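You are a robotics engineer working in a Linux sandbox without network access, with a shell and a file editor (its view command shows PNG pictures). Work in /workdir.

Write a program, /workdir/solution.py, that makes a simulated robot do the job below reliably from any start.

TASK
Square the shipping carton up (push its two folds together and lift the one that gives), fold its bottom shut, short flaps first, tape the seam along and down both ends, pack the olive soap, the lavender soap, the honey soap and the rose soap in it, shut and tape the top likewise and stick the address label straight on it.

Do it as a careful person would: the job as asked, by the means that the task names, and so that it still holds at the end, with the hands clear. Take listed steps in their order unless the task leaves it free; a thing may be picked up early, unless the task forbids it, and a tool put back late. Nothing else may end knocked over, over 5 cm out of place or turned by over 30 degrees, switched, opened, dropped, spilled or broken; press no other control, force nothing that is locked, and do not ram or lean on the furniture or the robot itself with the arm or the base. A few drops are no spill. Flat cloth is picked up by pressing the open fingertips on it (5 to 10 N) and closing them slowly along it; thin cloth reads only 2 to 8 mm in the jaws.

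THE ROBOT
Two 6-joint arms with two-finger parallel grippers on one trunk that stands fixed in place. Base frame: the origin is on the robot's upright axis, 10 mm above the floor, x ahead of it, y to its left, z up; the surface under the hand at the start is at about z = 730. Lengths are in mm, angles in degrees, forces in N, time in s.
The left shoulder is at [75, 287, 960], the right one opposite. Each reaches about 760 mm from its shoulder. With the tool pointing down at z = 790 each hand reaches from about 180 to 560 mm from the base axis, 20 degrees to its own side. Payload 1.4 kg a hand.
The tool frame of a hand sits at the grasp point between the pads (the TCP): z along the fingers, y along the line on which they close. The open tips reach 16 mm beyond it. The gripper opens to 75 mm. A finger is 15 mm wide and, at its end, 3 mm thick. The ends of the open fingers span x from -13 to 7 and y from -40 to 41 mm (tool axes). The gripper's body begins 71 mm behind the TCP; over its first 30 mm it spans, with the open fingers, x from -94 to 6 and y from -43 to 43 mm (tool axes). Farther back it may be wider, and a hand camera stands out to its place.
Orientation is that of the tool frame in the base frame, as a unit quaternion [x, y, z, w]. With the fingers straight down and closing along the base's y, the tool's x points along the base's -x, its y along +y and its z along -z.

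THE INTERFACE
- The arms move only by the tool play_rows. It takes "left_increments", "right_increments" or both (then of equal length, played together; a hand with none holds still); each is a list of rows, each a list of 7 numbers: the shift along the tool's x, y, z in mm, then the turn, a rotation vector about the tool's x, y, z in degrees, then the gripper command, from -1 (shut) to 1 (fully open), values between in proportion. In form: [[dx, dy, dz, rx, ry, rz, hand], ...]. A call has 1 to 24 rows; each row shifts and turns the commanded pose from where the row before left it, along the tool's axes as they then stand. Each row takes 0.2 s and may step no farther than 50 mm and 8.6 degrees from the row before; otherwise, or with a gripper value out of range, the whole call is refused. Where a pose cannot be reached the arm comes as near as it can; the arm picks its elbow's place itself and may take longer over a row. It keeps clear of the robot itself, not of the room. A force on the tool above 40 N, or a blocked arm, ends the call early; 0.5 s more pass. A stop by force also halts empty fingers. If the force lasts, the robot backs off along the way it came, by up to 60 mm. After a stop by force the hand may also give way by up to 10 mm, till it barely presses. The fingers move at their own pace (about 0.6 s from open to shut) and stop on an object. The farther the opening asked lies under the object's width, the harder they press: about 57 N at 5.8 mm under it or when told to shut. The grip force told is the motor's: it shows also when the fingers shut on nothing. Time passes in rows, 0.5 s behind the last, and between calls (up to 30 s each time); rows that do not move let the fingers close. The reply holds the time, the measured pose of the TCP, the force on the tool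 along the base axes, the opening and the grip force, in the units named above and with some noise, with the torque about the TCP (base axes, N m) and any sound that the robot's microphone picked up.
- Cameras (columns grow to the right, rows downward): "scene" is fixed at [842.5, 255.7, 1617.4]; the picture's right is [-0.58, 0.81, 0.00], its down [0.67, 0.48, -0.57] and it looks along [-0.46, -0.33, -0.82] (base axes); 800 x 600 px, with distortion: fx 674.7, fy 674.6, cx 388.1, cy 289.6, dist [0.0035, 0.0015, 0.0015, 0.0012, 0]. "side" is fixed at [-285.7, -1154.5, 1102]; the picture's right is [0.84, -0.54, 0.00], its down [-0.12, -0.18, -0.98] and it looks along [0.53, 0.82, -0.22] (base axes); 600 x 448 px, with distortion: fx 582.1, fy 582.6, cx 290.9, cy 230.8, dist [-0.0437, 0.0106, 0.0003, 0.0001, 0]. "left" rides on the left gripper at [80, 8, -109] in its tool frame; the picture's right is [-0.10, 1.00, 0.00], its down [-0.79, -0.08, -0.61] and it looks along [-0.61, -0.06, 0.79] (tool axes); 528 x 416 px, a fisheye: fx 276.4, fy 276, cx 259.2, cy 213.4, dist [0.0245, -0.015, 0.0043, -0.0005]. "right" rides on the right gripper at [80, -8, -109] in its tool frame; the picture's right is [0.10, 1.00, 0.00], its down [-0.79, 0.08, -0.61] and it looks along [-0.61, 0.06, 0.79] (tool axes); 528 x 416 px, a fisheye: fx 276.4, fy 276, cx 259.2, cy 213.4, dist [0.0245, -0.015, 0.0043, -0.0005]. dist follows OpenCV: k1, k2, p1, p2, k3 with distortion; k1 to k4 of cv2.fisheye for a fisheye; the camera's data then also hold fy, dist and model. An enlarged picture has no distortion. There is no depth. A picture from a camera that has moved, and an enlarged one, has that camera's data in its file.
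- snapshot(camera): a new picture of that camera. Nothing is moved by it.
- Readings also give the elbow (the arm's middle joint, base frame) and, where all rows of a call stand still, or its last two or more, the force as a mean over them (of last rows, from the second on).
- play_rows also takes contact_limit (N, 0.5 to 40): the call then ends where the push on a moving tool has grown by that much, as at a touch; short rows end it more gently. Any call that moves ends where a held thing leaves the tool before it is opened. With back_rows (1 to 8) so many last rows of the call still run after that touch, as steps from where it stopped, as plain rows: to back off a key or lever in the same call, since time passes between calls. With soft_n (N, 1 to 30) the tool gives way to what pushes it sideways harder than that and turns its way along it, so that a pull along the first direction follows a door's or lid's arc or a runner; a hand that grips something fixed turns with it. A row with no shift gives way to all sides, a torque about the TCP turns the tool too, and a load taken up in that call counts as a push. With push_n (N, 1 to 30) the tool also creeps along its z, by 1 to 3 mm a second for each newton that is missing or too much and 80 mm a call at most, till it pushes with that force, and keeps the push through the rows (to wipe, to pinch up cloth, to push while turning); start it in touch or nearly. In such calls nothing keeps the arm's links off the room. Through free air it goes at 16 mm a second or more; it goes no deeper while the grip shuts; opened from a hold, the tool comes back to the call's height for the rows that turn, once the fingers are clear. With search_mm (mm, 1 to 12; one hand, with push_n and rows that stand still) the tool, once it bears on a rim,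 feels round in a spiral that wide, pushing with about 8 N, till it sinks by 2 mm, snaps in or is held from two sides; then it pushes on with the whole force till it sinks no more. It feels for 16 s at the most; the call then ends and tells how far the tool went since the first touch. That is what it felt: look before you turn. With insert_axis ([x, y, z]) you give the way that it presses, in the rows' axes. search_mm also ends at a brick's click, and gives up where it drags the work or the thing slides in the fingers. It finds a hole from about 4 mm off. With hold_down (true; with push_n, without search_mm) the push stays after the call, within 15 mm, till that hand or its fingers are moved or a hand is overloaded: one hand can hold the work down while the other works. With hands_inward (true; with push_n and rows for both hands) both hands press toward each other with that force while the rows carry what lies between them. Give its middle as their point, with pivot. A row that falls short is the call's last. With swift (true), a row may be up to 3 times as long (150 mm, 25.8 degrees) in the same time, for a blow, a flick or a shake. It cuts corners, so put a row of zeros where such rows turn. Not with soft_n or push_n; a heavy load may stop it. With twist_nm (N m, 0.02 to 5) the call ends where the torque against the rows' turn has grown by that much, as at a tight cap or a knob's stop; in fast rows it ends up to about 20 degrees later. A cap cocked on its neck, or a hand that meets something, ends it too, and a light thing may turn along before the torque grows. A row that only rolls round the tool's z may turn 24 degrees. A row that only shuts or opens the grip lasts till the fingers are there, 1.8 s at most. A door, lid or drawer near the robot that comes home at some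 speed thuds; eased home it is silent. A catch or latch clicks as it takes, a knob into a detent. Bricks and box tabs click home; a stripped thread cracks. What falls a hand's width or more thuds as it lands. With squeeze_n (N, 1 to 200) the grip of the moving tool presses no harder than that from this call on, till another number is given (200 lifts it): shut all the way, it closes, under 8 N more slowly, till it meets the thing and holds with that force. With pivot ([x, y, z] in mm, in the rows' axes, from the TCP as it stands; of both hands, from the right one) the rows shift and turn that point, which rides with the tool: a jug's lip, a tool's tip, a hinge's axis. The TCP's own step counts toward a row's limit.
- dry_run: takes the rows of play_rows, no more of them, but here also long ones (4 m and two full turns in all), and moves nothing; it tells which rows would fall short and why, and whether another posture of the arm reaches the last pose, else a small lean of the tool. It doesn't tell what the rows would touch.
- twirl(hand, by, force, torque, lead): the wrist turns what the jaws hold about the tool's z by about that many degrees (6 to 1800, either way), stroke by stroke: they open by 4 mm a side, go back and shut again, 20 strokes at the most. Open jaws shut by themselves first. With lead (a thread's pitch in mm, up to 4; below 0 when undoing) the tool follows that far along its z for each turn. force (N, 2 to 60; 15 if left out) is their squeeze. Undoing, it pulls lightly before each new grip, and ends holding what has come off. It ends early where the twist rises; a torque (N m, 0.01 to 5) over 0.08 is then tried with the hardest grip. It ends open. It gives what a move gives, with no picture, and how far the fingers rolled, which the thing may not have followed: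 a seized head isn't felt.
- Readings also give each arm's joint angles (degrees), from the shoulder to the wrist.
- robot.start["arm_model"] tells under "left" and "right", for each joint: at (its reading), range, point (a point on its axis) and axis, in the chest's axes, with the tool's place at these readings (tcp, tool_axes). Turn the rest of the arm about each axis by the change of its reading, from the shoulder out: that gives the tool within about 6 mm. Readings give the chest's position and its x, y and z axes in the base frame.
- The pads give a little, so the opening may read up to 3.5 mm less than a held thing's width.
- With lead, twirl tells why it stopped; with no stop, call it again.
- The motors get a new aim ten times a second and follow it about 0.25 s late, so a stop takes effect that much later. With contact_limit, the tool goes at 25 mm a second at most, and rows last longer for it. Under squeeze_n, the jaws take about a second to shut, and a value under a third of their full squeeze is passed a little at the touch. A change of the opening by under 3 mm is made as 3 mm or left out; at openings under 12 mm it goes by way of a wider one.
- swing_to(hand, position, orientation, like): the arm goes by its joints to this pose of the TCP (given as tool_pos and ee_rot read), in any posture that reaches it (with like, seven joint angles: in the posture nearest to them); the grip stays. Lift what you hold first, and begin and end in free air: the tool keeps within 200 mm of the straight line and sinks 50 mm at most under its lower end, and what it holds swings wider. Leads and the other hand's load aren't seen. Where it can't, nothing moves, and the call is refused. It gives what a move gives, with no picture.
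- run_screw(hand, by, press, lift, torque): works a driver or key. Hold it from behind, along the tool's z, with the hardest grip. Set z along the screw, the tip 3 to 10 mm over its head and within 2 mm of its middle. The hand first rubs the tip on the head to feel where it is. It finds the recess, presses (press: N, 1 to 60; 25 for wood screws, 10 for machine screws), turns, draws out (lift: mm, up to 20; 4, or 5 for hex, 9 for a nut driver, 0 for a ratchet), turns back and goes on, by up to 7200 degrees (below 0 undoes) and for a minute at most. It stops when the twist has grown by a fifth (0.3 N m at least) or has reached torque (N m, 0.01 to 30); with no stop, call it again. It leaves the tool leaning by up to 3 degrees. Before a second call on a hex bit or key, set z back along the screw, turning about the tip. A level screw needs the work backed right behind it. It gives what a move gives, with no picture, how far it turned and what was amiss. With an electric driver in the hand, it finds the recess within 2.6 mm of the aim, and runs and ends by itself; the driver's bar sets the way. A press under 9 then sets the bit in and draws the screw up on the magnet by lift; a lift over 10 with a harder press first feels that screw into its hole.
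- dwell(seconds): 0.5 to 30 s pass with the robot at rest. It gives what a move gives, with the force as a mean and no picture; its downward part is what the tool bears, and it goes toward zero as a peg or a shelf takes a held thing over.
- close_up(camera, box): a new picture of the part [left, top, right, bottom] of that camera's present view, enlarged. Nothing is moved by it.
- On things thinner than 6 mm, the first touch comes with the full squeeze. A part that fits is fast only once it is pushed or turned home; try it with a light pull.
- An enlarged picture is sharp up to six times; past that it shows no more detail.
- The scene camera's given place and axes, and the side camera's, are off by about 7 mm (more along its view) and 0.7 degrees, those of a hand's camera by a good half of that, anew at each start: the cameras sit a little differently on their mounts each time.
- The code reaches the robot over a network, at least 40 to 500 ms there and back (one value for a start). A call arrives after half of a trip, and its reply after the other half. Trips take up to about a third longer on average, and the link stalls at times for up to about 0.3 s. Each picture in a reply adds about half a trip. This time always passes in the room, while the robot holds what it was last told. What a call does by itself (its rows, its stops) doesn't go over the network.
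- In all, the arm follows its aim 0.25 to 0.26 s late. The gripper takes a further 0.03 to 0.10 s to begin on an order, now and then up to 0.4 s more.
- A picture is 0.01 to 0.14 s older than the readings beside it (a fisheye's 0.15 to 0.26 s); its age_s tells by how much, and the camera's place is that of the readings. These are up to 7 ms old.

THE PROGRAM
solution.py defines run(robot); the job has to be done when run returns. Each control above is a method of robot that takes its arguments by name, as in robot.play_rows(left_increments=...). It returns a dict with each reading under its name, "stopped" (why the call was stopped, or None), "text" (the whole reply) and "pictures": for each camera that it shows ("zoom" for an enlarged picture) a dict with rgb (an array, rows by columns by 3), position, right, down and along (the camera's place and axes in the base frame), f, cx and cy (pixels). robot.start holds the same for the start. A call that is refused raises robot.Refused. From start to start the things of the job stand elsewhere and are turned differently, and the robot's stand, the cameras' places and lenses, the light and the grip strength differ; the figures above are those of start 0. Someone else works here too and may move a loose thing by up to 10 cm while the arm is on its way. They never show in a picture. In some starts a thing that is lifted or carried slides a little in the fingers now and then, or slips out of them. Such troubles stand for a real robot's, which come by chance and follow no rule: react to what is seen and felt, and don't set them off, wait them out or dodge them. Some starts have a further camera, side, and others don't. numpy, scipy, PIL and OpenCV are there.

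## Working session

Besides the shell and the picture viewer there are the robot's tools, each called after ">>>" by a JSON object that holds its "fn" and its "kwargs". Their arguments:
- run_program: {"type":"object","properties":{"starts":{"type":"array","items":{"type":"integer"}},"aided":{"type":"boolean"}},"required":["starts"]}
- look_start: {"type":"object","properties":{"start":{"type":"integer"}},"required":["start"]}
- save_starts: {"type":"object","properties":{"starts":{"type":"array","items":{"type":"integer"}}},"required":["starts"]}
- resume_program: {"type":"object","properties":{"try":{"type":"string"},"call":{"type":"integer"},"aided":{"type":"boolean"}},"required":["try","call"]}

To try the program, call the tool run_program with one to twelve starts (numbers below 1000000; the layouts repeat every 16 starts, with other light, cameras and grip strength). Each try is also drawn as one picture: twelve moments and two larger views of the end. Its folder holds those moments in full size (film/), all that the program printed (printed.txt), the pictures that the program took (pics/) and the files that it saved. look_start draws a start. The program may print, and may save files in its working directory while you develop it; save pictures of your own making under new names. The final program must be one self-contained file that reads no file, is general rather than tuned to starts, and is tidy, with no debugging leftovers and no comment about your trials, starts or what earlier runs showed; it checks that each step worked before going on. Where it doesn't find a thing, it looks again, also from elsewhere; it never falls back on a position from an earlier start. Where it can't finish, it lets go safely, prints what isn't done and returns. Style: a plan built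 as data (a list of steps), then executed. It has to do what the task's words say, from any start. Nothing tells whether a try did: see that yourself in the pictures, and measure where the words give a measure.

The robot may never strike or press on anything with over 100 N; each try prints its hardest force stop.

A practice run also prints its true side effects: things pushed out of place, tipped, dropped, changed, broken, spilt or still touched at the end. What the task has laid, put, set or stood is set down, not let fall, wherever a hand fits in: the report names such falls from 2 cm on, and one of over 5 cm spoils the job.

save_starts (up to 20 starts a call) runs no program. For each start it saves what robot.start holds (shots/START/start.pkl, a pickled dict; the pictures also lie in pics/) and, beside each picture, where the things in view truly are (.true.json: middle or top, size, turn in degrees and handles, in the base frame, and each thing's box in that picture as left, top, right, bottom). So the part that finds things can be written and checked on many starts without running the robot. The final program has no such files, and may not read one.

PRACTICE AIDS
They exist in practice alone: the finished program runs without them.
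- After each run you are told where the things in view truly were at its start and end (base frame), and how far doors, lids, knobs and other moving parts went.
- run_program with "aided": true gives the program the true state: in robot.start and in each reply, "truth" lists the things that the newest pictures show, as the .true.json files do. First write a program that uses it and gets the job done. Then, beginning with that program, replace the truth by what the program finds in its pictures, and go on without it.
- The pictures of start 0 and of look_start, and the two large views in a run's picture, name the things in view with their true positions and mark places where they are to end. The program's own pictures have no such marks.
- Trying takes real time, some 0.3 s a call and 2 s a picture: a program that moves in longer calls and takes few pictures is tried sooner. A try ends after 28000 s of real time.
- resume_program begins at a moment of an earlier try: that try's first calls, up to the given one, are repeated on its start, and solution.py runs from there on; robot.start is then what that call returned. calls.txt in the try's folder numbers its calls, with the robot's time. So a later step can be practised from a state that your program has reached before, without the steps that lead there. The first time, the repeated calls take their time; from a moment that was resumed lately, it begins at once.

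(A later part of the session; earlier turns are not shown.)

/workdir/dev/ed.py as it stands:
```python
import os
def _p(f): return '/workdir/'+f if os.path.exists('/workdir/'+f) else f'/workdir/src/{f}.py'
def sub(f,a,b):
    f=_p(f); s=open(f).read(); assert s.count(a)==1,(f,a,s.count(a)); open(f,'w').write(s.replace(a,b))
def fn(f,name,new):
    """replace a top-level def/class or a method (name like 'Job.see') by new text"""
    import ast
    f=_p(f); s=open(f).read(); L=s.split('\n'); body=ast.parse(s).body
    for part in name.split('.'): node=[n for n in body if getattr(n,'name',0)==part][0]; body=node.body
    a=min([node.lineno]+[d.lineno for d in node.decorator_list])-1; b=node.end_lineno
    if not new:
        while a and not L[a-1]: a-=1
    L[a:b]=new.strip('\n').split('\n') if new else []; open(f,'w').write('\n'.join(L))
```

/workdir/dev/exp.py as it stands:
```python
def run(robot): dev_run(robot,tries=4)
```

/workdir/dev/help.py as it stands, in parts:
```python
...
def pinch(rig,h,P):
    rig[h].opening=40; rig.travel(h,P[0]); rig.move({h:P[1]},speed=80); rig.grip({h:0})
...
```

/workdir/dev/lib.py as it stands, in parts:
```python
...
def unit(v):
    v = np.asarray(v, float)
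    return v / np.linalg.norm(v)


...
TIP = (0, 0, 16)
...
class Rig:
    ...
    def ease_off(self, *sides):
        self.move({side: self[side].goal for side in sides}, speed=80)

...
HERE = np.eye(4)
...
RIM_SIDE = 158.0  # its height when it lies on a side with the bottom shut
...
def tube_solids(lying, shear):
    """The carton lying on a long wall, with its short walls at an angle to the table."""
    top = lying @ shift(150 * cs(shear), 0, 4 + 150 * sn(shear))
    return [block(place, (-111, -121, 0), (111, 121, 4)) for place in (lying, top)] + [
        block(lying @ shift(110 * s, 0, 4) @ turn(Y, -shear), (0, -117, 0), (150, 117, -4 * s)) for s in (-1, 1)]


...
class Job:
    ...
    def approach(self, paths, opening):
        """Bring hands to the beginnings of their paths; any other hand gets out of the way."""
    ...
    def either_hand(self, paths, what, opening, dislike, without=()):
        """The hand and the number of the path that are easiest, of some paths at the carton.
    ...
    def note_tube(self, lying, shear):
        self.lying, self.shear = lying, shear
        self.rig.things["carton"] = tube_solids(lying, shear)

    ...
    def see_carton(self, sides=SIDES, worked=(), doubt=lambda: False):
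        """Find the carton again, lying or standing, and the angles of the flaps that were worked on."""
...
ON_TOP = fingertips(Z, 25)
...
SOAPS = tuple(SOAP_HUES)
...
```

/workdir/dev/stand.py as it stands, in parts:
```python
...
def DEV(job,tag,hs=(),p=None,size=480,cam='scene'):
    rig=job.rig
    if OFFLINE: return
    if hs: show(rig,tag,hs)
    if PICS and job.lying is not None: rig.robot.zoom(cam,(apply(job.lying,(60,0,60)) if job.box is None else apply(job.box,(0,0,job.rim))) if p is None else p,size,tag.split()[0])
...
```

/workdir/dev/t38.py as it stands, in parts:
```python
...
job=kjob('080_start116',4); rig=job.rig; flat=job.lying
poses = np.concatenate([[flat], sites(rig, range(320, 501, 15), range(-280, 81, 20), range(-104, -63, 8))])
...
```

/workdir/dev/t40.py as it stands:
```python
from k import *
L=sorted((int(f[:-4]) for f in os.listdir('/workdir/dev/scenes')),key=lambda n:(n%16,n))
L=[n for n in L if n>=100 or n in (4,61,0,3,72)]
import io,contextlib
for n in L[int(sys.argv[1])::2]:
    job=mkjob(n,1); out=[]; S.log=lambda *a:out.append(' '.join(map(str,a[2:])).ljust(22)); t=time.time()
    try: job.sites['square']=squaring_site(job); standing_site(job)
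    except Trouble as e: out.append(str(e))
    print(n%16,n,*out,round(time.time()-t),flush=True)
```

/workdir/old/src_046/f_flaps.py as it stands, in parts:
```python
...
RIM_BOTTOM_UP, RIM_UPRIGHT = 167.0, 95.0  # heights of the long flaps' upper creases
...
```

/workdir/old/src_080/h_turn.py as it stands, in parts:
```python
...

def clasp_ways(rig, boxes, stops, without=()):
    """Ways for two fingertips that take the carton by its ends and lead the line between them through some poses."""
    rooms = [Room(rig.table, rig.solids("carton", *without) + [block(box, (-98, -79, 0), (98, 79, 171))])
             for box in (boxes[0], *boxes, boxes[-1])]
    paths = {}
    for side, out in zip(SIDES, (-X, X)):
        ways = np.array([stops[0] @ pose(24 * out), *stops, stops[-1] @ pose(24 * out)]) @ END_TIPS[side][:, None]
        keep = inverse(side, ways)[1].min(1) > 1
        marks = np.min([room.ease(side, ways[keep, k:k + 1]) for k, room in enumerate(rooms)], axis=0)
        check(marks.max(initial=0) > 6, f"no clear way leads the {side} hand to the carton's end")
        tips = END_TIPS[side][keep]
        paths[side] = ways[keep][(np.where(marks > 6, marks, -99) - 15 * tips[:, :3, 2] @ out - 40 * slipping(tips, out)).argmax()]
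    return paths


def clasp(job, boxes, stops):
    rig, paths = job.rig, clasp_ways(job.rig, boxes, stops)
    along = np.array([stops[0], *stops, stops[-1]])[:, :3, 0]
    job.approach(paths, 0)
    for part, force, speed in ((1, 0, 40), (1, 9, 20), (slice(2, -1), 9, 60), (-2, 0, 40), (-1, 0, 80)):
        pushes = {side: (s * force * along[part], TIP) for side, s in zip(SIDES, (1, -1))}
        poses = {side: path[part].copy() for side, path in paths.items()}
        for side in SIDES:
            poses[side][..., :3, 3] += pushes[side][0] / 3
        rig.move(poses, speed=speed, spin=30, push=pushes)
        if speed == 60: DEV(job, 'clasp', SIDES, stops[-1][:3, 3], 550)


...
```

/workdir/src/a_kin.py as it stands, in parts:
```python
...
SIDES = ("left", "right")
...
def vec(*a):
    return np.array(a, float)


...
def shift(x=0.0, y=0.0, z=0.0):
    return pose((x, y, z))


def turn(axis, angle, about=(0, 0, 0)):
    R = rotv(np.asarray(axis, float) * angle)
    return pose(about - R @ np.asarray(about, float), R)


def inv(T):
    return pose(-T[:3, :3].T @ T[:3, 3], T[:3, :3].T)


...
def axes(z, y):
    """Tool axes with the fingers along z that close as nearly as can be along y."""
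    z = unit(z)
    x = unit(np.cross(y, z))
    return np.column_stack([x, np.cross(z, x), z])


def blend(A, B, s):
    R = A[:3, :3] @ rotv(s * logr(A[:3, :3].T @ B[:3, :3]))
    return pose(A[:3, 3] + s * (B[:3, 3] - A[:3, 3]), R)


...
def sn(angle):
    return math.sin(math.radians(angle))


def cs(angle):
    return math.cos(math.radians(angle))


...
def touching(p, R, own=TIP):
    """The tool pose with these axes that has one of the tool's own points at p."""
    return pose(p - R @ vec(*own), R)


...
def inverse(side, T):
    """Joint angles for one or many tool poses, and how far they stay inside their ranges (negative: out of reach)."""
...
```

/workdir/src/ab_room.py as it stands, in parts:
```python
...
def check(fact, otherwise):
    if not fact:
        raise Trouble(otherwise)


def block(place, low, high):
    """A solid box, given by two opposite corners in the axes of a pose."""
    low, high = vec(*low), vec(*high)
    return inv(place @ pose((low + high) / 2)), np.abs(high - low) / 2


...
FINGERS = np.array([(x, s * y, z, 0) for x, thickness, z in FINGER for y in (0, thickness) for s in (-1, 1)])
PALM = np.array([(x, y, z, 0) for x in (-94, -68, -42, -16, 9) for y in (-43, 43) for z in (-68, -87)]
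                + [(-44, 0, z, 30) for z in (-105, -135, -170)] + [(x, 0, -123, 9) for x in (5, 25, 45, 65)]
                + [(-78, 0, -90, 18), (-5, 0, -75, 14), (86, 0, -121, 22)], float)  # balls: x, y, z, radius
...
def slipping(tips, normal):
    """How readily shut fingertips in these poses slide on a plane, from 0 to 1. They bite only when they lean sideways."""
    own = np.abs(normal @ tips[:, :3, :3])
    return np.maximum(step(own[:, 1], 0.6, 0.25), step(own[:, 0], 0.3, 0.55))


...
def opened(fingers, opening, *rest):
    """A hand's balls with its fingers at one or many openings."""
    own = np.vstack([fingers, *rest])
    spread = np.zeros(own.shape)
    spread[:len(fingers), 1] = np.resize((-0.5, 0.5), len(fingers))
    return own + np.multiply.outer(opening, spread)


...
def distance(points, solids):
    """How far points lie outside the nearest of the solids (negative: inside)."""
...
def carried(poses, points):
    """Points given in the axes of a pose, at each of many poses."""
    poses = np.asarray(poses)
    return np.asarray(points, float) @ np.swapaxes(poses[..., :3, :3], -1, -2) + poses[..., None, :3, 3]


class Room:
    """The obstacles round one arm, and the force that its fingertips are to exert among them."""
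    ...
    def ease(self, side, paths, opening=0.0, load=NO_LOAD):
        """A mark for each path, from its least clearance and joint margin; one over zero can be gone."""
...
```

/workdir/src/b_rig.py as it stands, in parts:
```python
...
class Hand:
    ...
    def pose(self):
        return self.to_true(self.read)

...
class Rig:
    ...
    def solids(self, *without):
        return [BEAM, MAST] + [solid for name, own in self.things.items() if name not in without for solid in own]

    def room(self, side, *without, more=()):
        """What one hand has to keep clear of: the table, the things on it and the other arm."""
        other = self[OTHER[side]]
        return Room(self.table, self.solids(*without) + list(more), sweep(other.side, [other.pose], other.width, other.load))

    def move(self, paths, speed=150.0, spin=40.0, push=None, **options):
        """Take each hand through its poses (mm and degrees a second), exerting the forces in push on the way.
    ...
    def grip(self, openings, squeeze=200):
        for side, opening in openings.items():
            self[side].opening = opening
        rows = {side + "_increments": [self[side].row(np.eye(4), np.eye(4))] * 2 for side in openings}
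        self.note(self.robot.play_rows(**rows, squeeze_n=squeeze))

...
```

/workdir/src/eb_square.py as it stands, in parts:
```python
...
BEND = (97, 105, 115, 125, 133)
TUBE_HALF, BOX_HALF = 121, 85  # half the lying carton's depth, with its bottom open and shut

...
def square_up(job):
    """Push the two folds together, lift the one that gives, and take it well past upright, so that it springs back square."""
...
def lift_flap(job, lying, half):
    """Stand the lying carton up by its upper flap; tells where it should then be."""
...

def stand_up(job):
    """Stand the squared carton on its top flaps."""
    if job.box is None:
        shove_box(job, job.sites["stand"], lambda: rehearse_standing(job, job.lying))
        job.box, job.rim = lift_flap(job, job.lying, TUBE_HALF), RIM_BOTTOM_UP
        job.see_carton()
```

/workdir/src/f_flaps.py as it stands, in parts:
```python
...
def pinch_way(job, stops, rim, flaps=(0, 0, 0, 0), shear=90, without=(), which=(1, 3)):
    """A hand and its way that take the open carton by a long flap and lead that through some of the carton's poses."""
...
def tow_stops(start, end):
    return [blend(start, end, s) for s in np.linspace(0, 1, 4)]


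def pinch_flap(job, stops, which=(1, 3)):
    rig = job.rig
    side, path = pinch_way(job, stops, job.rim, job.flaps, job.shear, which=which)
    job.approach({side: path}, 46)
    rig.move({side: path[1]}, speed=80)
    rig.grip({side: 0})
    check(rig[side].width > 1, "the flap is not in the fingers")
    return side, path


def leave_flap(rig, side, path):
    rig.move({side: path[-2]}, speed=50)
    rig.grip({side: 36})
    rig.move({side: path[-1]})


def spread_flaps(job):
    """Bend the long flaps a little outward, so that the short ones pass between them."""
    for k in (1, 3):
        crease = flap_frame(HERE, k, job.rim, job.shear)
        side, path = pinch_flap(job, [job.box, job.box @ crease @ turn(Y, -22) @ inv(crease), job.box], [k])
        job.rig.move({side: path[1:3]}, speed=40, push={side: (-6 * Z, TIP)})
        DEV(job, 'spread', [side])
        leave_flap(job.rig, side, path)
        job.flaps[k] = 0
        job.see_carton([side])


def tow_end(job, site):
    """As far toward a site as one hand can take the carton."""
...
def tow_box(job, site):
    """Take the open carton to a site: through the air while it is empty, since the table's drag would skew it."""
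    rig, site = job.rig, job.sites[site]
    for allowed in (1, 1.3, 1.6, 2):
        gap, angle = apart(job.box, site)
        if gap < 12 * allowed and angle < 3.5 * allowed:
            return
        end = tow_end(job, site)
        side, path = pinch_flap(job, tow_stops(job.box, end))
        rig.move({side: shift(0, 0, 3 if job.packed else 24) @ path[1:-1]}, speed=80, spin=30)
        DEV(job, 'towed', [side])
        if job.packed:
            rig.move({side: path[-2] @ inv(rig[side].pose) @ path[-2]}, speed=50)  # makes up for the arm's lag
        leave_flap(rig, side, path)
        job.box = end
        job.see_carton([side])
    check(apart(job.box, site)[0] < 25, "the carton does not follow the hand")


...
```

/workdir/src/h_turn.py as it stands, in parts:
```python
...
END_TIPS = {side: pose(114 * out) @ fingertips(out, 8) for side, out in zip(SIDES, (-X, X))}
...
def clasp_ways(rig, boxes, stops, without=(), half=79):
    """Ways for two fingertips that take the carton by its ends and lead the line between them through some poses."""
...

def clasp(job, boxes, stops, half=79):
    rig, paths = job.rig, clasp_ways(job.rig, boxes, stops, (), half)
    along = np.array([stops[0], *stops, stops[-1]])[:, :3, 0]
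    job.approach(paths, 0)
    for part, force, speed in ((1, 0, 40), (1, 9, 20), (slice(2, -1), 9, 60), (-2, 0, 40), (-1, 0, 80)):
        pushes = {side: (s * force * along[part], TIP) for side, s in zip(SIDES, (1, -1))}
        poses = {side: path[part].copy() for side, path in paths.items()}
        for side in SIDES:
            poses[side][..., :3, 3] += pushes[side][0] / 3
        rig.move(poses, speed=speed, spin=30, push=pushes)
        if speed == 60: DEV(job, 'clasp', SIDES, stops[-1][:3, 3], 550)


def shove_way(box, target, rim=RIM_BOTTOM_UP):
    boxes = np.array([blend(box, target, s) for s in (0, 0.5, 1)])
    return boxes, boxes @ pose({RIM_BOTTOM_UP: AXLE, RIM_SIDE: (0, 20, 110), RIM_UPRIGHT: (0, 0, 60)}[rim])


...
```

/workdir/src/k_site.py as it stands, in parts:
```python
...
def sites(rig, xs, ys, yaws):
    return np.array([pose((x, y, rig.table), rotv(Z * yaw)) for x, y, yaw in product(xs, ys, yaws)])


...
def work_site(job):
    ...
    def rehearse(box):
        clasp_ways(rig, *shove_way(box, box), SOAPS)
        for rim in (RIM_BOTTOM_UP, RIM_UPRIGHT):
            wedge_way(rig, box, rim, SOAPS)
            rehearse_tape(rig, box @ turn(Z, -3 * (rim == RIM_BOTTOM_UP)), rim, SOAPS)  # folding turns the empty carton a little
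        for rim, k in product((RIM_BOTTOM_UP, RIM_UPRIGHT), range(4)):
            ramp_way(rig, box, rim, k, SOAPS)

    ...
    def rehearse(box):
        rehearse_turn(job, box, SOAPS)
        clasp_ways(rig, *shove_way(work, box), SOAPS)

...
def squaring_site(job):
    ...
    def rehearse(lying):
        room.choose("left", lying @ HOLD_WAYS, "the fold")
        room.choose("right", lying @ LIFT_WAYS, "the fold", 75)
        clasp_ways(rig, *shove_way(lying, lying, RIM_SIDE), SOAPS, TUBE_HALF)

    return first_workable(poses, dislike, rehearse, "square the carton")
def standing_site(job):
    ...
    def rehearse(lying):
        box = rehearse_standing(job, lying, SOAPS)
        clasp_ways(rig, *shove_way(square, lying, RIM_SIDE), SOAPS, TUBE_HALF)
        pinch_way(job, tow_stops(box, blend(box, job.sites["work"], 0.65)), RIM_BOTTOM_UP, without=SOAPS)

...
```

```bash
cd /workdir; python3 - <<'E'
import sys; sys.path.insert(0,'dev')
from ed import *
fn('src/eb_square.py','stand_up','''def side_way(job, start, end, shear, without=()):
    """A hand and its way that pinch a short flap of the lying carton from its open end, and lead it to another pose, squared."""
    ways = list(product((-112, 112), (-1, 1), (1, -1), (22, 32, 45, 60), (50, 80, 110)))
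    grasps = np.array([[shift(x, 0, 2) @ turn(Y, 90 - angle) @ touching(vec(0, out * y, z + up), axes((0, -out * sn(tilt), -cs(tilt)), way * X))
                        for angle, y, up in ((shear, 140, 25), (shear, 101, 0), (92, 101, 0), (92, 101, 0), (92, 101, 0), (88, 140, 25))]
                       for x, out, way, tilt, z in ways])
    own = opened(FINGERS, 46, PALM)
    fits = (distance(carried(grasps[:, 1], own[:, :3]), tube_solids(HERE, shear)[:2]) - own[:, 3]).min(1) > 9
    paths = np.array([start, *tow_stops(start, end), end]) @ grasps[fits]
    side, k = job.either_hand(paths, "a short flap", 46, np.array(ways)[fits] @ (0, 2, 0, 0.05, -0.02), without)
    return side, paths[k]


def tow_tube(job, site):
    """Slide the lying carton as far toward a site as one hand can take it."""
    ends = (blend(job.lying, site, share) for share in SHARES)
    end, (side, path) = first_possible(ends, lambda end: side_way(job, job.lying, end, job.shear))
    pinch(job, side, path)
    job.rig.move({side: shift(0, 0, 4) @ path[1:-1]}, speed=60, spin=25)
    DEV(job, 'tube', [side])
    leave_flap(job.rig, side, path)
    job.note_tube(end, 86)
    job.see_carton()


def stand_up(job):
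    """Stand the squared carton on its top flaps."""
    if job.box is None:
        square_up(job)
        for _ in range(3):
            if not possible(rehearse_standing, job, job.lying):
                tow_tube(job, job.sites["stand"])
        job.box, job.rim = lift_flap(job, job.lying, TUBE_HALF), RIM_BOTTOM_UP
        job.see_carton()
''')
sub('src/ab_room.py','''def block(place, low, high):''','''def possible(rehearse, *arguments):
    with suppress(Trouble):
        rehearse(*arguments)
        return True
    return False


def first_possible(choices, rehearse):
    """The first of some choices with which a rehearsal goes through, and what that gives."""
    *earlier, last = choices
    for choice in earlier:
        with suppress(Trouble):
            return choice, rehearse(choice)
    return last, rehearse(last)


def block(place, low, high):''')
sub('src/eb_square.py','''TUBE_HALF, BOX_HALF = 121, 85''','''SHARES = (1, 0.65, 0.35)  # of a way that may be too long for one hand
TUBE_HALF, BOX_HALF = 121, 85''')
fn('src/f_flaps.py','pinch_flap','''def pinch(job, side, path):
    rig = job.rig
    job.approach({side: path}, 46)
    rig.move({side: path[1]}, speed=80)
    rig.grip({side: 0})
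    check(rig[side].width > 1, "the flap is not in the fingers")
''')
sub('src/f_flaps.py','''        side, path = pinch_flap(job, [job.box, job.box @ crease @ turn(Y, -22) @ inv(crease), job.box], [k])
''','''        stops = [job.box, job.box @ crease @ turn(Y, -22) @ inv(crease), job.box]
        side, path = pinch_way(job, stops, job.rim, job.flaps, job.shear, which=[k])
        pinch(job, side, path)
''')
fn('src/f_flaps.py','tow_end','')
sub('src/f_flaps.py','''        end = tow_end(job, site)
        side, path = pinch_flap(job, tow_stops(job.box, end))
''','''        ends = (blend(job.box, site, share) for share in SHARES)
        end, (side, path) = first_possible(ends, lambda end: pinch_way(job, tow_stops(job.box, end), job.rim, job.flaps, job.shear))
        pinch(job, side, path)
''')
sub('src/k_site.py','''        clasp_ways(rig, *shove_way(lying, lying, RIM_SIDE), SOAPS, TUBE_HALF)
''','''        side_way(job, lying, lying, 86, SOAPS)
''')
sub('src/k_site.py','''        clasp_ways(rig, *shove_way(square, lying, RIM_SIDE), SOAPS, TUBE_HALF)
''','''        side_way(job, square, lying, 86, SOAPS)
''')
fn('src/h_turn.py','clasp_ways','''def clasp_ways(rig, boxes, stops, without=()):
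    """Ways for two fingertips that take the carton by its ends and lead the line between them through some poses."""
    rooms = [Room(rig.table, rig.solids("carton", *without) + [block(box, (-98, -79, 0), (98, 79, 171))])
             for box in (boxes[0], *boxes, boxes[-1])]
    paths = {}
    for side, out in zip(SIDES, (-X, X)):
        ways = np.array([stops[0] @ pose(24 * out), *stops, stops[-1] @ pose(24 * out)]) @ END_TIPS[side][:, None]
        keep = inverse(side, ways)[1].min(1) > 0
        marks = np.min([room.ease(side, ways[keep, k:k + 1]) for k, room in enumerate(rooms)], axis=0)
        check(marks.max(initial=0) > (6 if without else 2), f"no clear way leads the {side} hand to the carton's end")
        tips = END_TIPS[side][keep]
        paths[side] = ways[keep][(marks + 25 * np.minimum(marks - 7, 0) - 15 * tips[:, :3, 2] @ out - 40 * slipping(tips, out)).argmax()]
    return paths
''')
sub('src/h_turn.py','''def clasp(job, boxes, stops, half=79):
    rig, paths = job.rig, clasp_ways(job.rig, boxes, stops, (), half)''','''def clasp(job, boxes, stops):
    rig, paths = job.rig, clasp_ways(job.rig, boxes, stops)''')
E
grep -n "pinch_flap\|shove_box\|clasp_ways" src/*.py; sed -n '/^def axes/,/^$/p;/^def touching/,/^$/p' src/a_kin.py; cat src/b_rig.py
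```

```text
src/f_flaps.py:190:    shove_box(job, job.sites["work"], lambda: check_site(job.box, job.sites["work"], 55))
src/g_tape.py:51:    shove_box(job, job.sites["work"], lambda: rehearse_tape(rig, job.box, job.rim))
src/h_turn.py:14:def clasp_ways(rig, boxes, stops, without=()):
src/h_turn.py:30:    rig, paths = job.rig, clasp_ways(job.rig, boxes, stops)
src/h_turn.py:49:    clasp_ways(job.rig, box @ ROLL, box @ ROLL_STOPS, without)
src/h_turn.py:57:def shove_box(job, site, rehearse):
src/h_turn.py:92:    shove_box(job, job.sites["turn"], lambda: rehearse_turn(job, job.box))
src/h_turn.py:104:            shove_box(job, site, lambda: check_site(job.box, site, 40 / (1 + job.attempt)))
src/j_label.py:61:        clasp_ways(rig, *shove_way(job.box, box, job.rim))
src/k_site.py:50:        clasp_ways(rig, *shove_way(box, box), SOAPS)
src/k_site.py:68:        clasp_ways(rig, *shove_way(work, box), SOAPS)
def axes(z, y):
    """Tool axes with the fingers along z that close as nearly as can be along y."""
    z = unit(z)
    x = unit(np.cross(y, z))
    return np.column_stack([x, np.cross(z, x), z])

def touching(p, R, own=TIP):
    """The tool pose with these axes that has one of the tool's own points at p."""
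    return pose(p - R @ vec(*own), R)



# ---------------------------------------------------------------- the robot

FELL_SHORT = r"(left|right) hand out of reach.*?row (\d+).*?short by ([\d.]+) mm and ([\d.]+) degrees"


def camera_pose(picture):
    R = np.column_stack([picture["right"], picture["down"], picture["along"]])
    return pose(picture["position"], Rotation.from_matrix(R).as_matrix())


class View:
    """A picture together with the place and lens of its camera."""

    def __init__(self, picture, place):
        self.rgb = np.ascontiguousarray(picture["rgb"])
        self.place = place
        self.focal = vec(picture["f"], picture.get("fy", picture["f"]))
        self.centre = vec(picture["cx"], picture["cy"])
        self.fisheye = picture.get("model") == "fisheye"
        self.dist = picture.get("dist")

    def stretch(self, t):
        k = self.dist
        return 1 + t**2 * (k[0] + t**2 * (k[1] + t**2 * (k[2] + t**2 * k[3])))

    def project(self, points):
        p = apply(inv(self.place), points)
        if self.fisheye:
            r = np.maximum(np.hypot(p[..., 0], p[..., 1]), 1e-9)
            t = np.minimum(np.arctan2(r, p[..., 2]), 1.7)
            scale = t * self.stretch(t) / r
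        else:
            scale = 1 / np.maximum(p[..., 2], 1.0)
        return p[..., :2] * scale[..., None] * self.focal + self.centre

    def own_rays(self, pixels):
        a = (np.asarray(pixels, float) - self.centre) / self.focal
        r = np.maximum(np.linalg.norm(a, axis=-1, keepdims=True), 1e-9)
        t = np.arctan(r)
        if self.fisheye:
            for _ in range(8):
                t = r / self.stretch(t)
        return np.concatenate([a / r * np.sin(t), np.cos(t)], axis=-1)

    def rays(self, pixels):
        return self.own_rays(pixels) @ self.place[:3, :3].T

    def sample(self, points, image=None):
        """Colours (or another layer's values) seen at a 2-D array of points; zero outside the picture."""
        uv = self.project(points).astype(np.float32)
        return cv2.remap(self.rgb if image is None else image, uv[..., 0], uv[..., 1], cv2.INTER_LINEAR)


class Hand:
    """One arm: what it was last told, and how its true pose differs from the motors' readings."""

    def __init__(self, side, reading):
        self.side = side
        ZERO_ERRORS[side] = np.zeros(6)
        self.mount = None
        self.mount_error = self.base_error = np.eye(4)
        self.note(reading)
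        self.aim, self.astray = self.read, False
        self.pressing_at = None
        self.opening = self.width
        self.release()

    def take(self, name, held, weight, middle, balls):
        """Note a thing in the fingers: its pose in the tool's axes, and its weight, middle and bulk in its own."""
        self.holds, self.held = name, held
        self.burden = (weight * Z, apply(held, middle))
        self.load = np.c_[apply(held, balls[:, :3]), balls[:, 3]]

    def release(self):
        self.take(None, np.eye(4), 0, TIP, NO_LOAD)

    def note(self, reading):
        side = self.side
        self.joints = joints_read(side, reading)
        self.read = forward(side, self.joints)
        self.read[:3, 3] = reading[side + "_tool_pos"]
        self.force = vec(*reading.get(side + "_mean force", reading[side + "_wrist_force"]))
        self.moment = vec(*reading[side + "_moment"])
        self.width = reading[side + "_gripper_width"]

    def give_up_aim(self):
        self.aim, self.pressing_at, self.astray = self.read, None, True

    def row(self, A, B):
        step = inv(A) @ B
        return [float(v) for v in (*step[:3, 3], *logr(step[:3, :3]), np.clip(self.opening / 37.5 - 1, -1, 1))]

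    def to_true(self, T):
        q = inverse(self.side, T)[0]
        return self.base_error @ forward(self.side, q + ZERO_ERRORS[self.side] + sag(self.side, q))

    def to_read(self, T):
        q = inverse(self.side, inv(self.base_error) @ T)[0] - ZERO_ERRORS[self.side]
        return forward(self.side, np.clip(q - sag(self.side, q), JOINT_LOW - 1, JOINT_HIGH + 1))

    @property
    def pose(self):
        return self.to_true(self.read)

    @property
    def goal(self):
        return self.to_true(self.aim) if self.pressing_at is None else self.pressing_at


class Rig:
    """Moves the hands through true poses, round what is known to stand on the table, and takes pictures."""

    def __init__(self, robot):
        self.robot = robot
        self.hands = {side: Hand(side, robot.start) for side in SIDES}
        self.reply = robot.start
        self.table = 740.0
        self.things = {}

    def __getitem__(self, side):
        return self.hands[side]

    def note(self, reply, touch=False, moving=()):
        """Take in the readings. After a stop, the robot goes on from where the stopped hand is."""
        self.reply, stopped = reply, reply["stopped"]
        for hand in self.hands.values():
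            hand.note(reply)
        if stopped and not touch:
            for side in SIDES:
                self[side].astray = True
                if side in stopped or side in moving:
                    self[side].give_up_aim()
            raise Trouble(stopped)

    def solids(self, *without):
        return [BEAM, MAST] + [solid for name, own in self.things.items() if name not in without for solid in own]

    def room(self, side, *without, more=()):
        """What one hand has to keep clear of: the table, the things on it and the other arm."""
        other = self[OTHER[side]]
        return Room(self.table, self.solids(*without) + list(more), sweep(other.side, [other.pose], other.width, other.load))

    def move(self, paths, speed=150.0, spin=40.0, push=None, **options):
        """Take each hand through its poses (mm and degrees a second), exerting the forces in push on the way.

        Tells whether it ended at a touch that was asked for; any other stop is a trouble."""
        hands, ahead = [self[side] for side in paths], []
        for hand in hands:
            path = np.reshape(paths[hand.side], (-1, 4, 4))
            hand.pressing_at = path[-1]
            forces, at = (push or {}).get(hand.side, (np.zeros(3), TIP))
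            ahead.append([hand.to_read(lean(hand.side, T, [(F, at), hand.burden]))
                          for T, F in zip(path, np.broadcast_to(forces, (len(path), 3)))])
        ahead = [[own[min(k, len(own) - 1)] for own in ahead] for k in range(max(map(len, ahead)))]
        stuck = 0
        while ahead:
            aims = [[hand.aim for hand in hands]]
            for target in ahead:
                legs = list(zip(aims[-1], target))
                spans = np.array([apart(*leg) for leg in legs]) / (0.2 * min(speed, 240), 0.2 * min(spin, 42))
                n = max(1, math.ceil(spans.max() - 1e-6))
                aims += [[blend(*leg, (i + 1) / n) for leg in legs] for i in range(n)]
            done, short = self.play(hands, aims[:25], options)
            if self.reply["stopped"]:
                return True
            ahead = aims[done + 1:]
            if short:
                ahead, stuck = ahead[2:] or ahead[-1:], stuck + 1
            if stuck > 6:
                for hand in hands:
                    hand.pressing_at = hand.pose
                raise Trouble("an arm cannot follow its way")
        return False

    def play(self, hands, aims, options):
        """One call. Tells how many rows were played, and whether the last of them fell short."""
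        parts = list(zip(*aims))
        rows = {hand.side + "_increments": [hand.row(A, B) for A, B in zip(part, part[1:])] for hand, part in zip(hands, parts)}
        self.note(self.robot.play_rows(**rows, **options), "contact_limit" in options, [hand.side for hand in hands])
        short = {side: rest for side, *rest in re.findall(FELL_SHORT, self.reply["text"])}
        done = max((int(row) for row, *_ in short.values()), default=len(aims) - 1)
        for hand, part in zip(hands, parts):
            hand.aim = part[done]
            if self.reply["stopped"]:
                hand.aim, hand.pressing_at = self.nearest(part, hand.read), None
            elif hand.side in short:
                missing = vec(*short[hand.side][1:]).sum() / (sum(apart(part[done - 1], part[done])) + 1e-6)
                hand.aim, hand.astray = blend(part[done], part[done - 1], min(missing, 1)), True
        return done, bool(short)

    @staticmethod
    def nearest(part, T):
        between = [blend(A, B, s) for A, B in zip(part, part[1:]) for s in np.linspace(0, 1, 12)]
        return min(between, key=lambda A: sum(apart(A, T)))

    def swing(self, goals, **options):
        """Go through the poses by the joints."""
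        stages = {side: inverse(side, np.array([self[side].goal, *np.reshape(T, (-1, 4, 4))]))[0]
                  for side, T in goals.items()}
        paths = {side: [] for side in goals}
        for k in range(min(map(len, stages.values())) - 1):
            n, worst = 1, 1.0
            while worst >= 1:
                n = math.ceil(n * worst)
                legs = {side: forward(side, np.linspace(q[k], q[k + 1], n + 1)) for side, q in stages.items()}
                worst = max((vec(*apart(A, B)) / (45, 8)).max() for leg in legs.values() for A, B in zip(leg, leg[1:]))
            for side, leg in legs.items():
                paths[side] += list(leg[1:])
        return self.move(paths, **{"speed": 240, "spin": 42, **options})

    def travel(self, side, T, *without):
        """Go to a pose in free air by a way that is clear."""
        hand = self[side]
        self.swing({side: self.room(side, *without).route(side, hand.goal, T, max(hand.opening, hand.width), hand.load)})
        if vec(*apart(hand.pose, T)) @ (1, 2) > 40:
            hand.give_up_aim()
            raise Trouble(f"the {side} hand has not got where it should")
        if hand.astray:
            with suppress(self.robot.Refused):
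                self.note(self.robot.swing_to(hand=side, position=hand.aim[:3, 3].tolist(), like=joints_told(side, hand.joints),
                                              orientation=Rotation.from_matrix(hand.aim[:3, :3]).as_quat().tolist()))
                hand.astray = False

    def feel_table(self, side, T):
        """Lower a hand that is over a pose in which it should just touch; tells how much higher it does."""
        hand = self[side]
        for believed in (1, 3, 6, 6):  # The joints' friction may feel like a touch.
            touched = self.move({side: shift(0, 0, -14) @ T}, speed=20, contact_limit=4)
            if not touched or hand.pose[2, 3] < T[2, 3] + believed:
                break
        return hand.pose[2, 3] - T[2, 3]

    def ease_off(self, *sides):
        self.move({side: self[side].goal for side in sides}, speed=80)

    def grip(self, openings, squeeze=200):
        for side, opening in openings.items():
            self[side].opening = opening
        rows = {side + "_increments": [self[side].row(np.eye(4), np.eye(4))] * 2 for side in openings}
        self.note(self.robot.play_rows(**rows, squeeze_n=squeeze))

    def rest(self, seconds=0.5):
        self.note(self.robot.dwell(seconds=seconds))

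    def look(self, side, box=None):
        if box is None:
            picture = self.robot.snapshot(camera=side)["pictures"][side]
        else:
            picture = self.robot.close_up(camera=side, box=[int(v) for v in box])["pictures"]["zoom"]
        hand = self[side]
        read = camera_pose(picture) @ inv(hand.mount)
        view = View(picture, hand.to_true(read) @ hand.mount @ hand.mount_error)
        view.side, view.read = side, read
        view.arms = {own.side: (own.joints, own.width, NO_LOAD if own.holds == "label" else own.load)
                     for own in self.hands.values()}
        return view
```

```bash
cd /workdir; python3 - <<'E'
import sys; sys.path.insert(0,'dev')
from ed import *
fn('src/h_turn.py','shove_box','''def draw_box(job):
    """Draw the carton to where both hands reach it, under one fingertip on its farther edge."""
    rig, box = job.rig, job.box
    way = unit((400, -100, rig.table) - box[:3, 3])
    edge = box[:3, 3] - way / np.abs(way @ box[:3, :2] / (105, 72)).max() + (job.rim + 4) * Z
    paths = np.array([pose(edge + far * way + up * Z) for far, up in ((0, 50), (0, 0), (60, 0), (60, 50))]) @ ON_TOP[:, None]
    side, k = job.either_hand(paths, "the carton's top", 0, 20 * paths[:, 0, 2, 2])
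    job.approach({side: paths[k]}, 0)
    rig.move({side: paths[k, 1]}, speed=50)
    rig.move({side: paths[k, 1:3]}, speed=40, push={side: (-(4 + 2 * len(job.packed)) * Z, TIP)})
    DEV(job, 'drawn', [side])
    rig.ease_off(side)
    rig.move({side: paths[k, 3]})
    job.box = pose(50 * way) @ box


def shove_box(job, site, rehearse):
    """Slide the carton to a site, unless a rehearsal goes through where it stands."""
    for _ in range(4):
        if possible(rehearse):
            return
        for share in SHARES:
            boxes, stops = shove_way(job.box, blend(job.box, site, share), job.rim)
            if possible(clasp_ways, job.rig, boxes, stops):
                clasp(job, boxes, stops)
                job.box = boxes[-1]
                break
        else:
            draw_box(job)
        job.see_carton()
    rehearse()
''')
E
cat src/g_tape.py src/j_label.py; dev/mk.sh dev/exp.py; cd dev; sed -i 's/^L=\[n for n in L if n>=100.*/L=[n for n in L if n>=128 or n in (106,123,124,111)]/' t40.py; python3 t40.py 0 > /tmp/a & python3 t40.py 1 > /tmp/b; wait; sort -n /tmp/a /tmp/b
```

```text
# ---------------------------------------------------------------- taping

OVER, BESIDE = 12, 126  # where the roller's middle is as it touches the carton's top or its end
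DOWN_END = (12, 20, 28)  # how far below the top the tape is looked for
STROKE = ((BESIDE + 25, -55, -15), (BESIDE, -12, -15), (104, OVER, 5), (10, OVER, 15), (-40, OVER, 35), (-90, OVER, 52),
          (-BESIDE, 0, 55), (-BESIDE, -55, 55), (-BESIDE - 40, -55, 15))  # the roller's x and z, the gun's pitch
BRACES = list(product((-85, -70, -55, -40), (35, 45, 55, 65), range(-75, 1, 15), range(0, 360, 30)))  # x, tilt, way, roll
BRACE_POSES = np.array([touching(vec(x, 58, 0), rotv(Z * way) @ rotv(Y * -tilt) @ down(roll)) for x, tilt, way, roll in BRACES])


def gun_at(top, stops):
    """The gun with its roller over the seam, set to be drawn toward -x; at pitch 0 its handle is upright."""
    return np.expand_dims(top, -3) @ np.array([touching(vec(x, 0, z), rotv(Y * -pitch) @ axes(-Y, X), ROLLER)
                                               for x, z, pitch in stops])


def stroke_marks(rig, tops, without=()):
    """How easily cartons with these tops are taped."""
    guns, room = gun_at(tops, STROKE), Room(rig.table, rig.solids("carton", "gun", *without))
    clear = (distance(carried(guns, GUN_BALLS[:, :3]), room.solids) - GUN_BALLS[:, 3]).min((1, 2))
    return np.minimum(room.ease("right", guns @ GUN_GRASP, 22), clear)


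def brace_way(rig, top, without=()):
    """The left hand's way onto the carton's corner, beside the gun as it goes down the end."""
    ending = gun_at(top, STROKE[3:-1])
    taping = sweep("right", [*ending, *gun_at(top, [(-BESIDE - 9, -10, 55), STROKE[-1]])] @ GUN_GRASP, 22, margin=8)
    guns = [solid for gun in ending for solid in moved(GUN, gun)]
    room = Room(rig.table, rig.solids("carton", *without) + guns, taping, -20 * Z)
    braces = top @ BRACE_POSES
    low = (FINGERS[:, :3] @ braces[:, 2, :3].T).min(0) - 16 * braces[:, 2, 2]
    braces[:, 2, 3] -= low
    return room.choose("left", np.stack([shift(0, 0, 40) @ braces, braces], 1), "the carton's corner",
                       dislike=vec(*(tilt / 10 - x / 10 for x, tilt, *_ in BRACES)) + 50 * (low < -6))


def rehearse_tape(rig, box, rim, without=()):
    top = box @ shift(0, 0, rim + 4)
    check(stroke_marks(rig, top[None], without)[0] > (1 if without else -6), "there is no room to draw the tape gun along")
    brace_way(rig, top, without)


def tape(job):
    """Lay tape up one end, along the seam and down the other end, and cut it; the left hand keeps the carton shut."""
    rig, left, right = job.rig, job.rig["left"], job.rig["right"]
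    if job.taped == job.rim:
        with suppress(Trouble):
            return check_tape(job)
    shove_box(job, job.sites["work"], lambda: rehearse_tape(rig, job.box, job.rim))
    take_gun(job)
    top = job.box @ shift(0, 0, job.rim + 4)
    along = top[:3, 0]

    def draw(stops, force=(0, 0, 0), speed=50):
        rig.move({"right": gun_at(top, stops) @ inv(right.held)}, speed=speed,
                 push={"right": (vec(*force), apply(right.held, ROLLER))})
        log_roller(job, top, stops)

    brace = brace_way(rig, top)
    hold = [top @ touching(vec(-80, 0, up), rotv(Y * -40) @ axes(-Z, Y)) for up in (60, 30, 0)]
    left.opening = 64
    rig.travel("left", hold[0])
    rig.move({"left": hold[1:2 + (job.taped == job.rim)]}, speed=50)
    force = 0
    for most in (14, 22, 22):
        force = min(most, force + 29 - left.force[2])
        rig.move({"left": hold[2]}, speed=40, push={"left": (-force * Z, TIP)})
    log('   hold', round(force), I(left.force))
    job.note_box(flaps=(90, 90, 90, 90))
    rig.travel("right", gun_at(top, STROKE)[0] @ inv(right.held))
    see_held_gun(job)
    draw([(BESIDE, -55, -15)])
    draw([(BESIDE, -55, -15), (BESIDE, -12, -15)], -4 * along, 40)
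    draw([(BESIDE - 3, -10, -15), (BESIDE - 5, 4, -10), (110, 10, 0)])
    draw([(104, OVER, 5), (10, OVER, 15)], -6 * Z)
    job.taped = job.rim
    rig.ease_off("left")
    rig.move({"left": pose(-40 * along) @ hold[0]})
    left.opening = 0
    rig.travel("left", brace[0])
    rig.move({"left": brace[1]}, speed=50)
    rig.move({"left": brace[1]}, push={"left": (-20 * Z, TIP)})
    log('   brace', I(apply(inv(top) @ brace[1], TIP)), I(apply(inv(top) @ left.pose, TIP)), I(left.force @ top[:3, :3]))
    draw([(-40, OVER, 35), (-90, OVER, 52), (-102, OVER, 53)], -6 * Z)
    draw([(-112, OVER, 54), (-BESIDE - 6, 6, 55), (-BESIDE - 9, -16, 55)])
    draw([(-BESIDE, -16, 55), (-BESIDE, -55, 55)], 4 * along, 40)
    log('   brace', I(apply(inv(top) @ left.pose, TIP)), I(left.force @ top[:3, :3]))
    draw([(-BESIDE, -55, 30)], 2 * along)
    draw([(-BESIDE - 40, -55, 15)])
    rig.ease_off("left")
    rig.move({"left": brace[0]})
    job.free("left")
    draw([(-BESIDE - 40, 40, 15)], speed=120)
    put_gun_down(job)
    check_tape(job)


def taped_share(views, face, along):
    """The share of a line on one of the carton's faces that some view shows more orange than the card on both sides."""
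    points, more = apply(face, grid(along, (-50, -8, 8, 50), 0)), np.full(len(along), -np.inf)
    for view in views:
        orange = view.sample(points, cv2.blur(view.tints[0] + view.tints[1], (3, 3)))
        clear = view.sample(points, view.clear).min(1) > 0.9
        more = np.maximum(more, np.where(clear, orange[:, 1:3].min(1) - orange[:, ::3].mean(1), -np.inf))
    if len(views) and more.min() < 0.2: log('  orange', I(100 * more[np.isfinite(more)]))
    return np.sum(more > 0.1) / max(np.isfinite(more).sum(), 1)


def shows_tape(job, views, sides, face, along, **sight):
    """Whether tape lies along a line. Glare takes its colour away, so it is also looked at from elsewhere."""
    while len(views) < 4 and taped_share(views, face, along) < 0.85:
        views.append(job.watch(sides, apply(face, [(along[0], -50, 0), (along[-1], 50, 0)]), earlier=views, **sight))
        record(job, 'tape', views[-1:], end=face)
    return taped_share(views, face, along) > 0.6


def end_face(way):
    """One of the carton's ends, from the middle of its shut top: x leads down it and z out of it."""
    return turn(Z, way) @ shift(114, 0, 0) @ turn(Y, 90)


def check_tape(job):
    job.flaps = [90] * 4
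    views = job.see_carton(["right"])
    top = job.box @ shift(0, 0, job.rim + 4)
    check(shows_tape(job, views, SIDES, top, range(-100, 101, 20)), "the tape does not cover the seam")
    for side, way in (("right", 0), ("left", 180)):
        end = top @ end_face(way)
        check(shows_tape(job, [], [side], end, DOWN_END, steep=35, far=260, toward=end[:3, 2]), "the tape does not go down an end")


# ---------------------------------------------------------------- the label

LABEL_TIP = vec(-28, 0, 0)  # where the fingertips hold it, from its middle
PINCHES = np.array(list(product(range(-45, 46, 15), (1, -1), (5, 15, 25, 35))))  # skew, way, dip
LABEL_BALLS = np.array([(x, y, 0, 18) for x in (-25, 0, 25) for y in (-15, 15)], float)
SHEET = block(HERE, (-45, -30, -0.5), (45, 30, 0.5))
DABBING = ON_TOP[::3]
DABS = [(x, y * (-1)**k) for k, x in enumerate((36, 12, -12, -36)) for y in (-20, 0, 20)]
LABEL_SPOTS = np.array([turn(Z, way) @ shift(x, y) for way, x, y in product((0, 180), (-25, 0), (-38, 38))])


def label_grasp(skew, way, dip):
    """The tool on the label's free end, one finger above and one below it."""
    return touching(LABEL_TIP, rotv(Z * skew) @ axes(X * cs(dip) - Z * sn(dip), way * Z))


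def peel_ways(feeder):
    """For each pinch, the way to the label's free end and off the feeder with it."""
    stops = feeder @ np.array([shift(x, 0, 75 + z) for x, z in ((-50, 0), (0, 0), (-80, 8), (-90, 50))])
    return np.array([stops @ label_grasp(*pinch) for pinch in PINCHES])


def lay_ways(top):
    """For each pinch and spot, the way that lays the label on the carton, its far end first, and leaves it."""
    stops = top @ LABEL_SPOTS[:, None] @ [shift(x, 0, z) for x, z in ((14, 80), (14, 42), (4, 24), (0, 4), (-30, 8), (-45, 50))]
    return np.array([stops @ label_grasp(skew, way, 32) for skew, way, _ in PINCHES])


def label_ways(job, box):
    """The hand that takes the label, its ways off the feeder and onto the carton, and where the label is to lie."""
    rig, top = job.rig, box @ shift(0, 0, job.rim + 4)
    peels, lays = peel_ways(job.scene["label"]), lay_ways(top)
    room = Room(rig.table, rig.solids("label", "carton") + carton_solids(box, job.rim, job.flaps))
    marks = np.array([np.minimum(room.ease(side, peels, 30)[:, None], Room(rig.table, rig.solids("carton"))
                                 .ease(side, np.concatenate(lays), 12).reshape(lays.shape[:2])) for side in SIDES])
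    check(marks.max() > 8, "no hand has a clear way to the label")
    dislike = np.abs(PINCHES) @ (0.1, 0, 0.1)
    side, k, spot = np.unravel_index(np.where(marks < 8, -999, marks - dislike[:, None]).argmax(), marks.shape)
    if box is job.box: log('  label', SIDES[side], PINCHES[k], spot, round(marks[side, k, spot]))
    return SIDES[side], peels[k], lays[k, spot], top @ LABEL_SPOTS[spot]


def clear_feeder(job):
    """Slide the shut carton aside where it blocks the way to the label."""
    rig = job.rig
    job.see("label")
    with suppress(Trouble):
        label_ways(job, job.box)
        return
    boxes = sites(rig, range(340, 501, 20), range(-380, 121, 25), range(-100, -49, 10))
    feeder = [block(job.scene["label"], (-300, -60, 0), (0, 60, 75))]
    dislike = (wanting(np.min([space(rig, [blend(job.box, box, s) for box in boxes], BOX_BODY) for s in (0.5, 1)], axis=0), 12, 40)
               + wanting(job.scene.inland(carried(boxes, BOX_BODY)).min(1), 0, 30)
               + 2 * wanting(distance(carried(boxes, BOX_BODY), feeder).min(1), -30, 50)
               + np.linalg.norm((boxes - job.box)[:, :2] * (100, 100, 0, 1), axis=(1, 2)) / 40)

    def rehearse(box):
        label_ways(job, box)
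        clasp_ways(rig, *shove_way(job.box, box, job.rim))

    site = first_workable(boxes, dislike, rehearse, "label the carton")
    clasp(job, *shove_way(job.box, site, job.rim))
    job.box = site
    job.see_carton()


def label_slip(job, side, seat):
    """See, by the other hand's camera, how far the label has slid and turned in the fingers."""
    flat, across = job.rig[side].pose @ seat, unit(np.cross(Z, seat[2, :3]))
    droop, views = 4 - math.degrees(math.asin(seat[2, 2])), []

    def sheet(values):
        return apply(flat @ turn(across, values[3], LABEL_TIP) @ slid(pose(LABEL_TIP), values), corners(SHEET) - LABEL_TIP)

    for _ in range(3):
        view = job.watch([OTHER[side]], sheet((30, 0, 0, droop)), 66, 280, views, 0.5 * flat[:3, 0])
        views.append(view)
        values, shown, amiss = fit([view], [[evidence(view, paper_look)]], lambda v: [[sheet(v)]], (0, 0, 0, droop),
                                   (3, 3, 4, 5), stiffness=vec(3, 3, 20, 1))
        record(job, 'seat', [view], flat=flat, across=across, got=values)
        log('  label slip', I(values), round(droop), round(shown, 2), round(amiss, 2))
        if shown > 0.25 and amiss < 0.15:
            return slid(pose(LABEL_TIP), values) @ pose(-LABEL_TIP)
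    view = job.watch([OTHER[side]], apply(job.scene["label"], corners(LABEL[0])), 68, 330)
    if settle([view], [([evidence(view, paper_look)], LABEL)], job.scene["label"])[1] > 0.6:
        job.rig[side].release()
        raise Trouble("the label has stayed on the feeder")
    return HERE


def dab_ways(spot, places):
    """A fingertip's poses over the label and at some places on it, for many attitudes of the hand."""
    return spot @ np.array([shift(*places[0], 50)] + [shift(x, y) for x, y in places]) @ DABBING[:, None]


def pin_label(job, side, spot):
    """Hold the laid end of the label down; tells the pose from which the hand came."""
    rig = job.rig
    over, on = rig.room(side, "carton").choose(side, dab_ways(spot, [(28, 0)]), "the label", dislike=30 * DABBING[:, 2, 2])
    rig.grip({side: 0})
    rig.travel(side, over)
    rig.move({side: on}, speed=40)
    rig.move({side: on}, push={side: (-4 * Z, TIP)})
    return over


def peel_label(job):
    """Draw the label off the feeder; tells the hand, the label's pose in it, and its way and spot on the carton."""
    rig = job.rig
    clear_feeder(job)
    side, peel, lay, spot = label_ways(job, job.box)
    job.approach({side: peel}, 30)
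    rig.move({side: peel[1]}, speed=50)
    rig.grip({side: 0})
    DEV(job, 'shut', [side], peel[1][:3, 3], 260)
    rig.move({side: peel[2:]}, speed=40)
    rig[side].take("label", inv(label_grasp(0, 1, 0)), 0, (0, 0, 0), LABEL_BALLS)
    return side, inv(peel[1]) @ job.scene["label"] @ shift(0, 0, 75), inv(spot) @ lay, inv(job.box) @ spot


def stick_label(job):
    """Lay the label on the carton and draw the fingers out from under it."""
    rig = job.rig
    if job.label is not None:
        return
    if not any(rig[side].holds for side in SIDES):
        job.peeled = peel_label(job)
    side, seat, lay, spot = job.peeled
    spot, other = job.box @ spot, OTHER[side]
    lay = spot @ inv(label_slip(job, side, seat)) @ lay
    job.free(other, lay)
    rig.travel(side, lay[0])
    rig.move({side: lay[1:4]}, speed=40)
    rig[side].release()
    job.label, away = spot, {side: lay[5]}
    with suppress(Trouble):
        away[other] = pin_label(job, other, spot)
    DEV(job, 'laid', (), spot[:3, 3], 260)
    rig.grip({side: 12})
    rig.move({side: lay[4]}, speed=30)
    rig.ease_off(*SIDES)
    rig.move(away, speed=60)


def see_label(job):
    """Find the label on the carton."""
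    view = job.watch(SIDES, apply(job.label, corners(SHEET)), 70, 280)
    job.label, shown, _ = settle([view], [([evidence(view, paper_look)], [SHEET])], job.label)
    record(job, 'stuck', [view]); log('  stuck', rel(job.box, job.label), round(shown, 2))
    check(shown > 0.6, "the label is not on the carton")


def smooth_label(job):
    rig = job.rig
    see_label(job)
    ways = dab_ways(job.label, DABS)
    side, k = job.either_hand(ways[:, (0, 1, -1)], "the label", 0, 30 * DABBING[:, 2, 2])
    job.approach({side: ways[k]}, 0)
    rig.move({side: [shift(0, 0, up) @ T for T in ways[k, 1:] for up in (10, 0, 0, 0, 0, 10)]}, speed=120,
             push={side: (np.outer((0, 0, 4, 4, 0, 0) * len(DABS), -Z), TIP)})
    rig.move({side: shift(0, 0, 50) @ ways[k, -1]})
    see_label(job)
    check(abs(wrap(heading((inv(job.box) @ job.label)[:, 0]), 180)) < 8, "the label is not straight")
0 128 there is no room to square the carton 7Traceback (most recent call last):
  File "/workdir/dev/t40.py", line 7, in <module>
    try: job.sites['square']=squaring_site(job); standing_site(job)
                                                 ~~~~~~~~~~~~~^^^^^
  File "/workdir/solution.py", line 3001, in standing_site
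    return first_workable(poses, dislike, rehearse, "stand the carton up")
  File "/workdir/solution.py", line 2897, in first_workable
    rehearse(slid(poses[k], wobble))
    ~~~~~~~~^^^^^^^^^^^^^^^^^^^^^^^^
  File "/workdir/solution.py", line 2999, in rehearse
    pinch_way(job, tow_stops(box, blend(box, job.sites["work"], 0.65)), RIM_BOTTOM_UP, without=SOAPS)
                                             ~~~~~~~~~^^^^^^^^
KeyError: 'work'
Traceback (most recent call last):
  File "/workdir/dev/t40.py", line 7, in <module>
    try: job.sites['square']=squaring_site(job); standing_site(job)
                                                 ~~~~~~~~~~~~~^^^^^
  File "/workdir/solution.py", line 3001, in standing_site
    return first_workable(poses, dislike, rehearse, "stand the carton up")
  File "/workdir/solution.py", line 2897, in first_workable
    rehearse(slid(poses[k], wobble))
    ~~~~~~~~^^^^^^^^^^^^^^^^^^^^^^^^
  File "/workdir/solution.py", line 2999, in rehearse
    pinch_way(job, tow_stops(box, blend(box, job.sites["work"], 0.65)), RIM_BOTTOM_UP, without=SOAPS)
                                             ~~~~~~~~~^^^^^^^^
KeyError: 'work'
```

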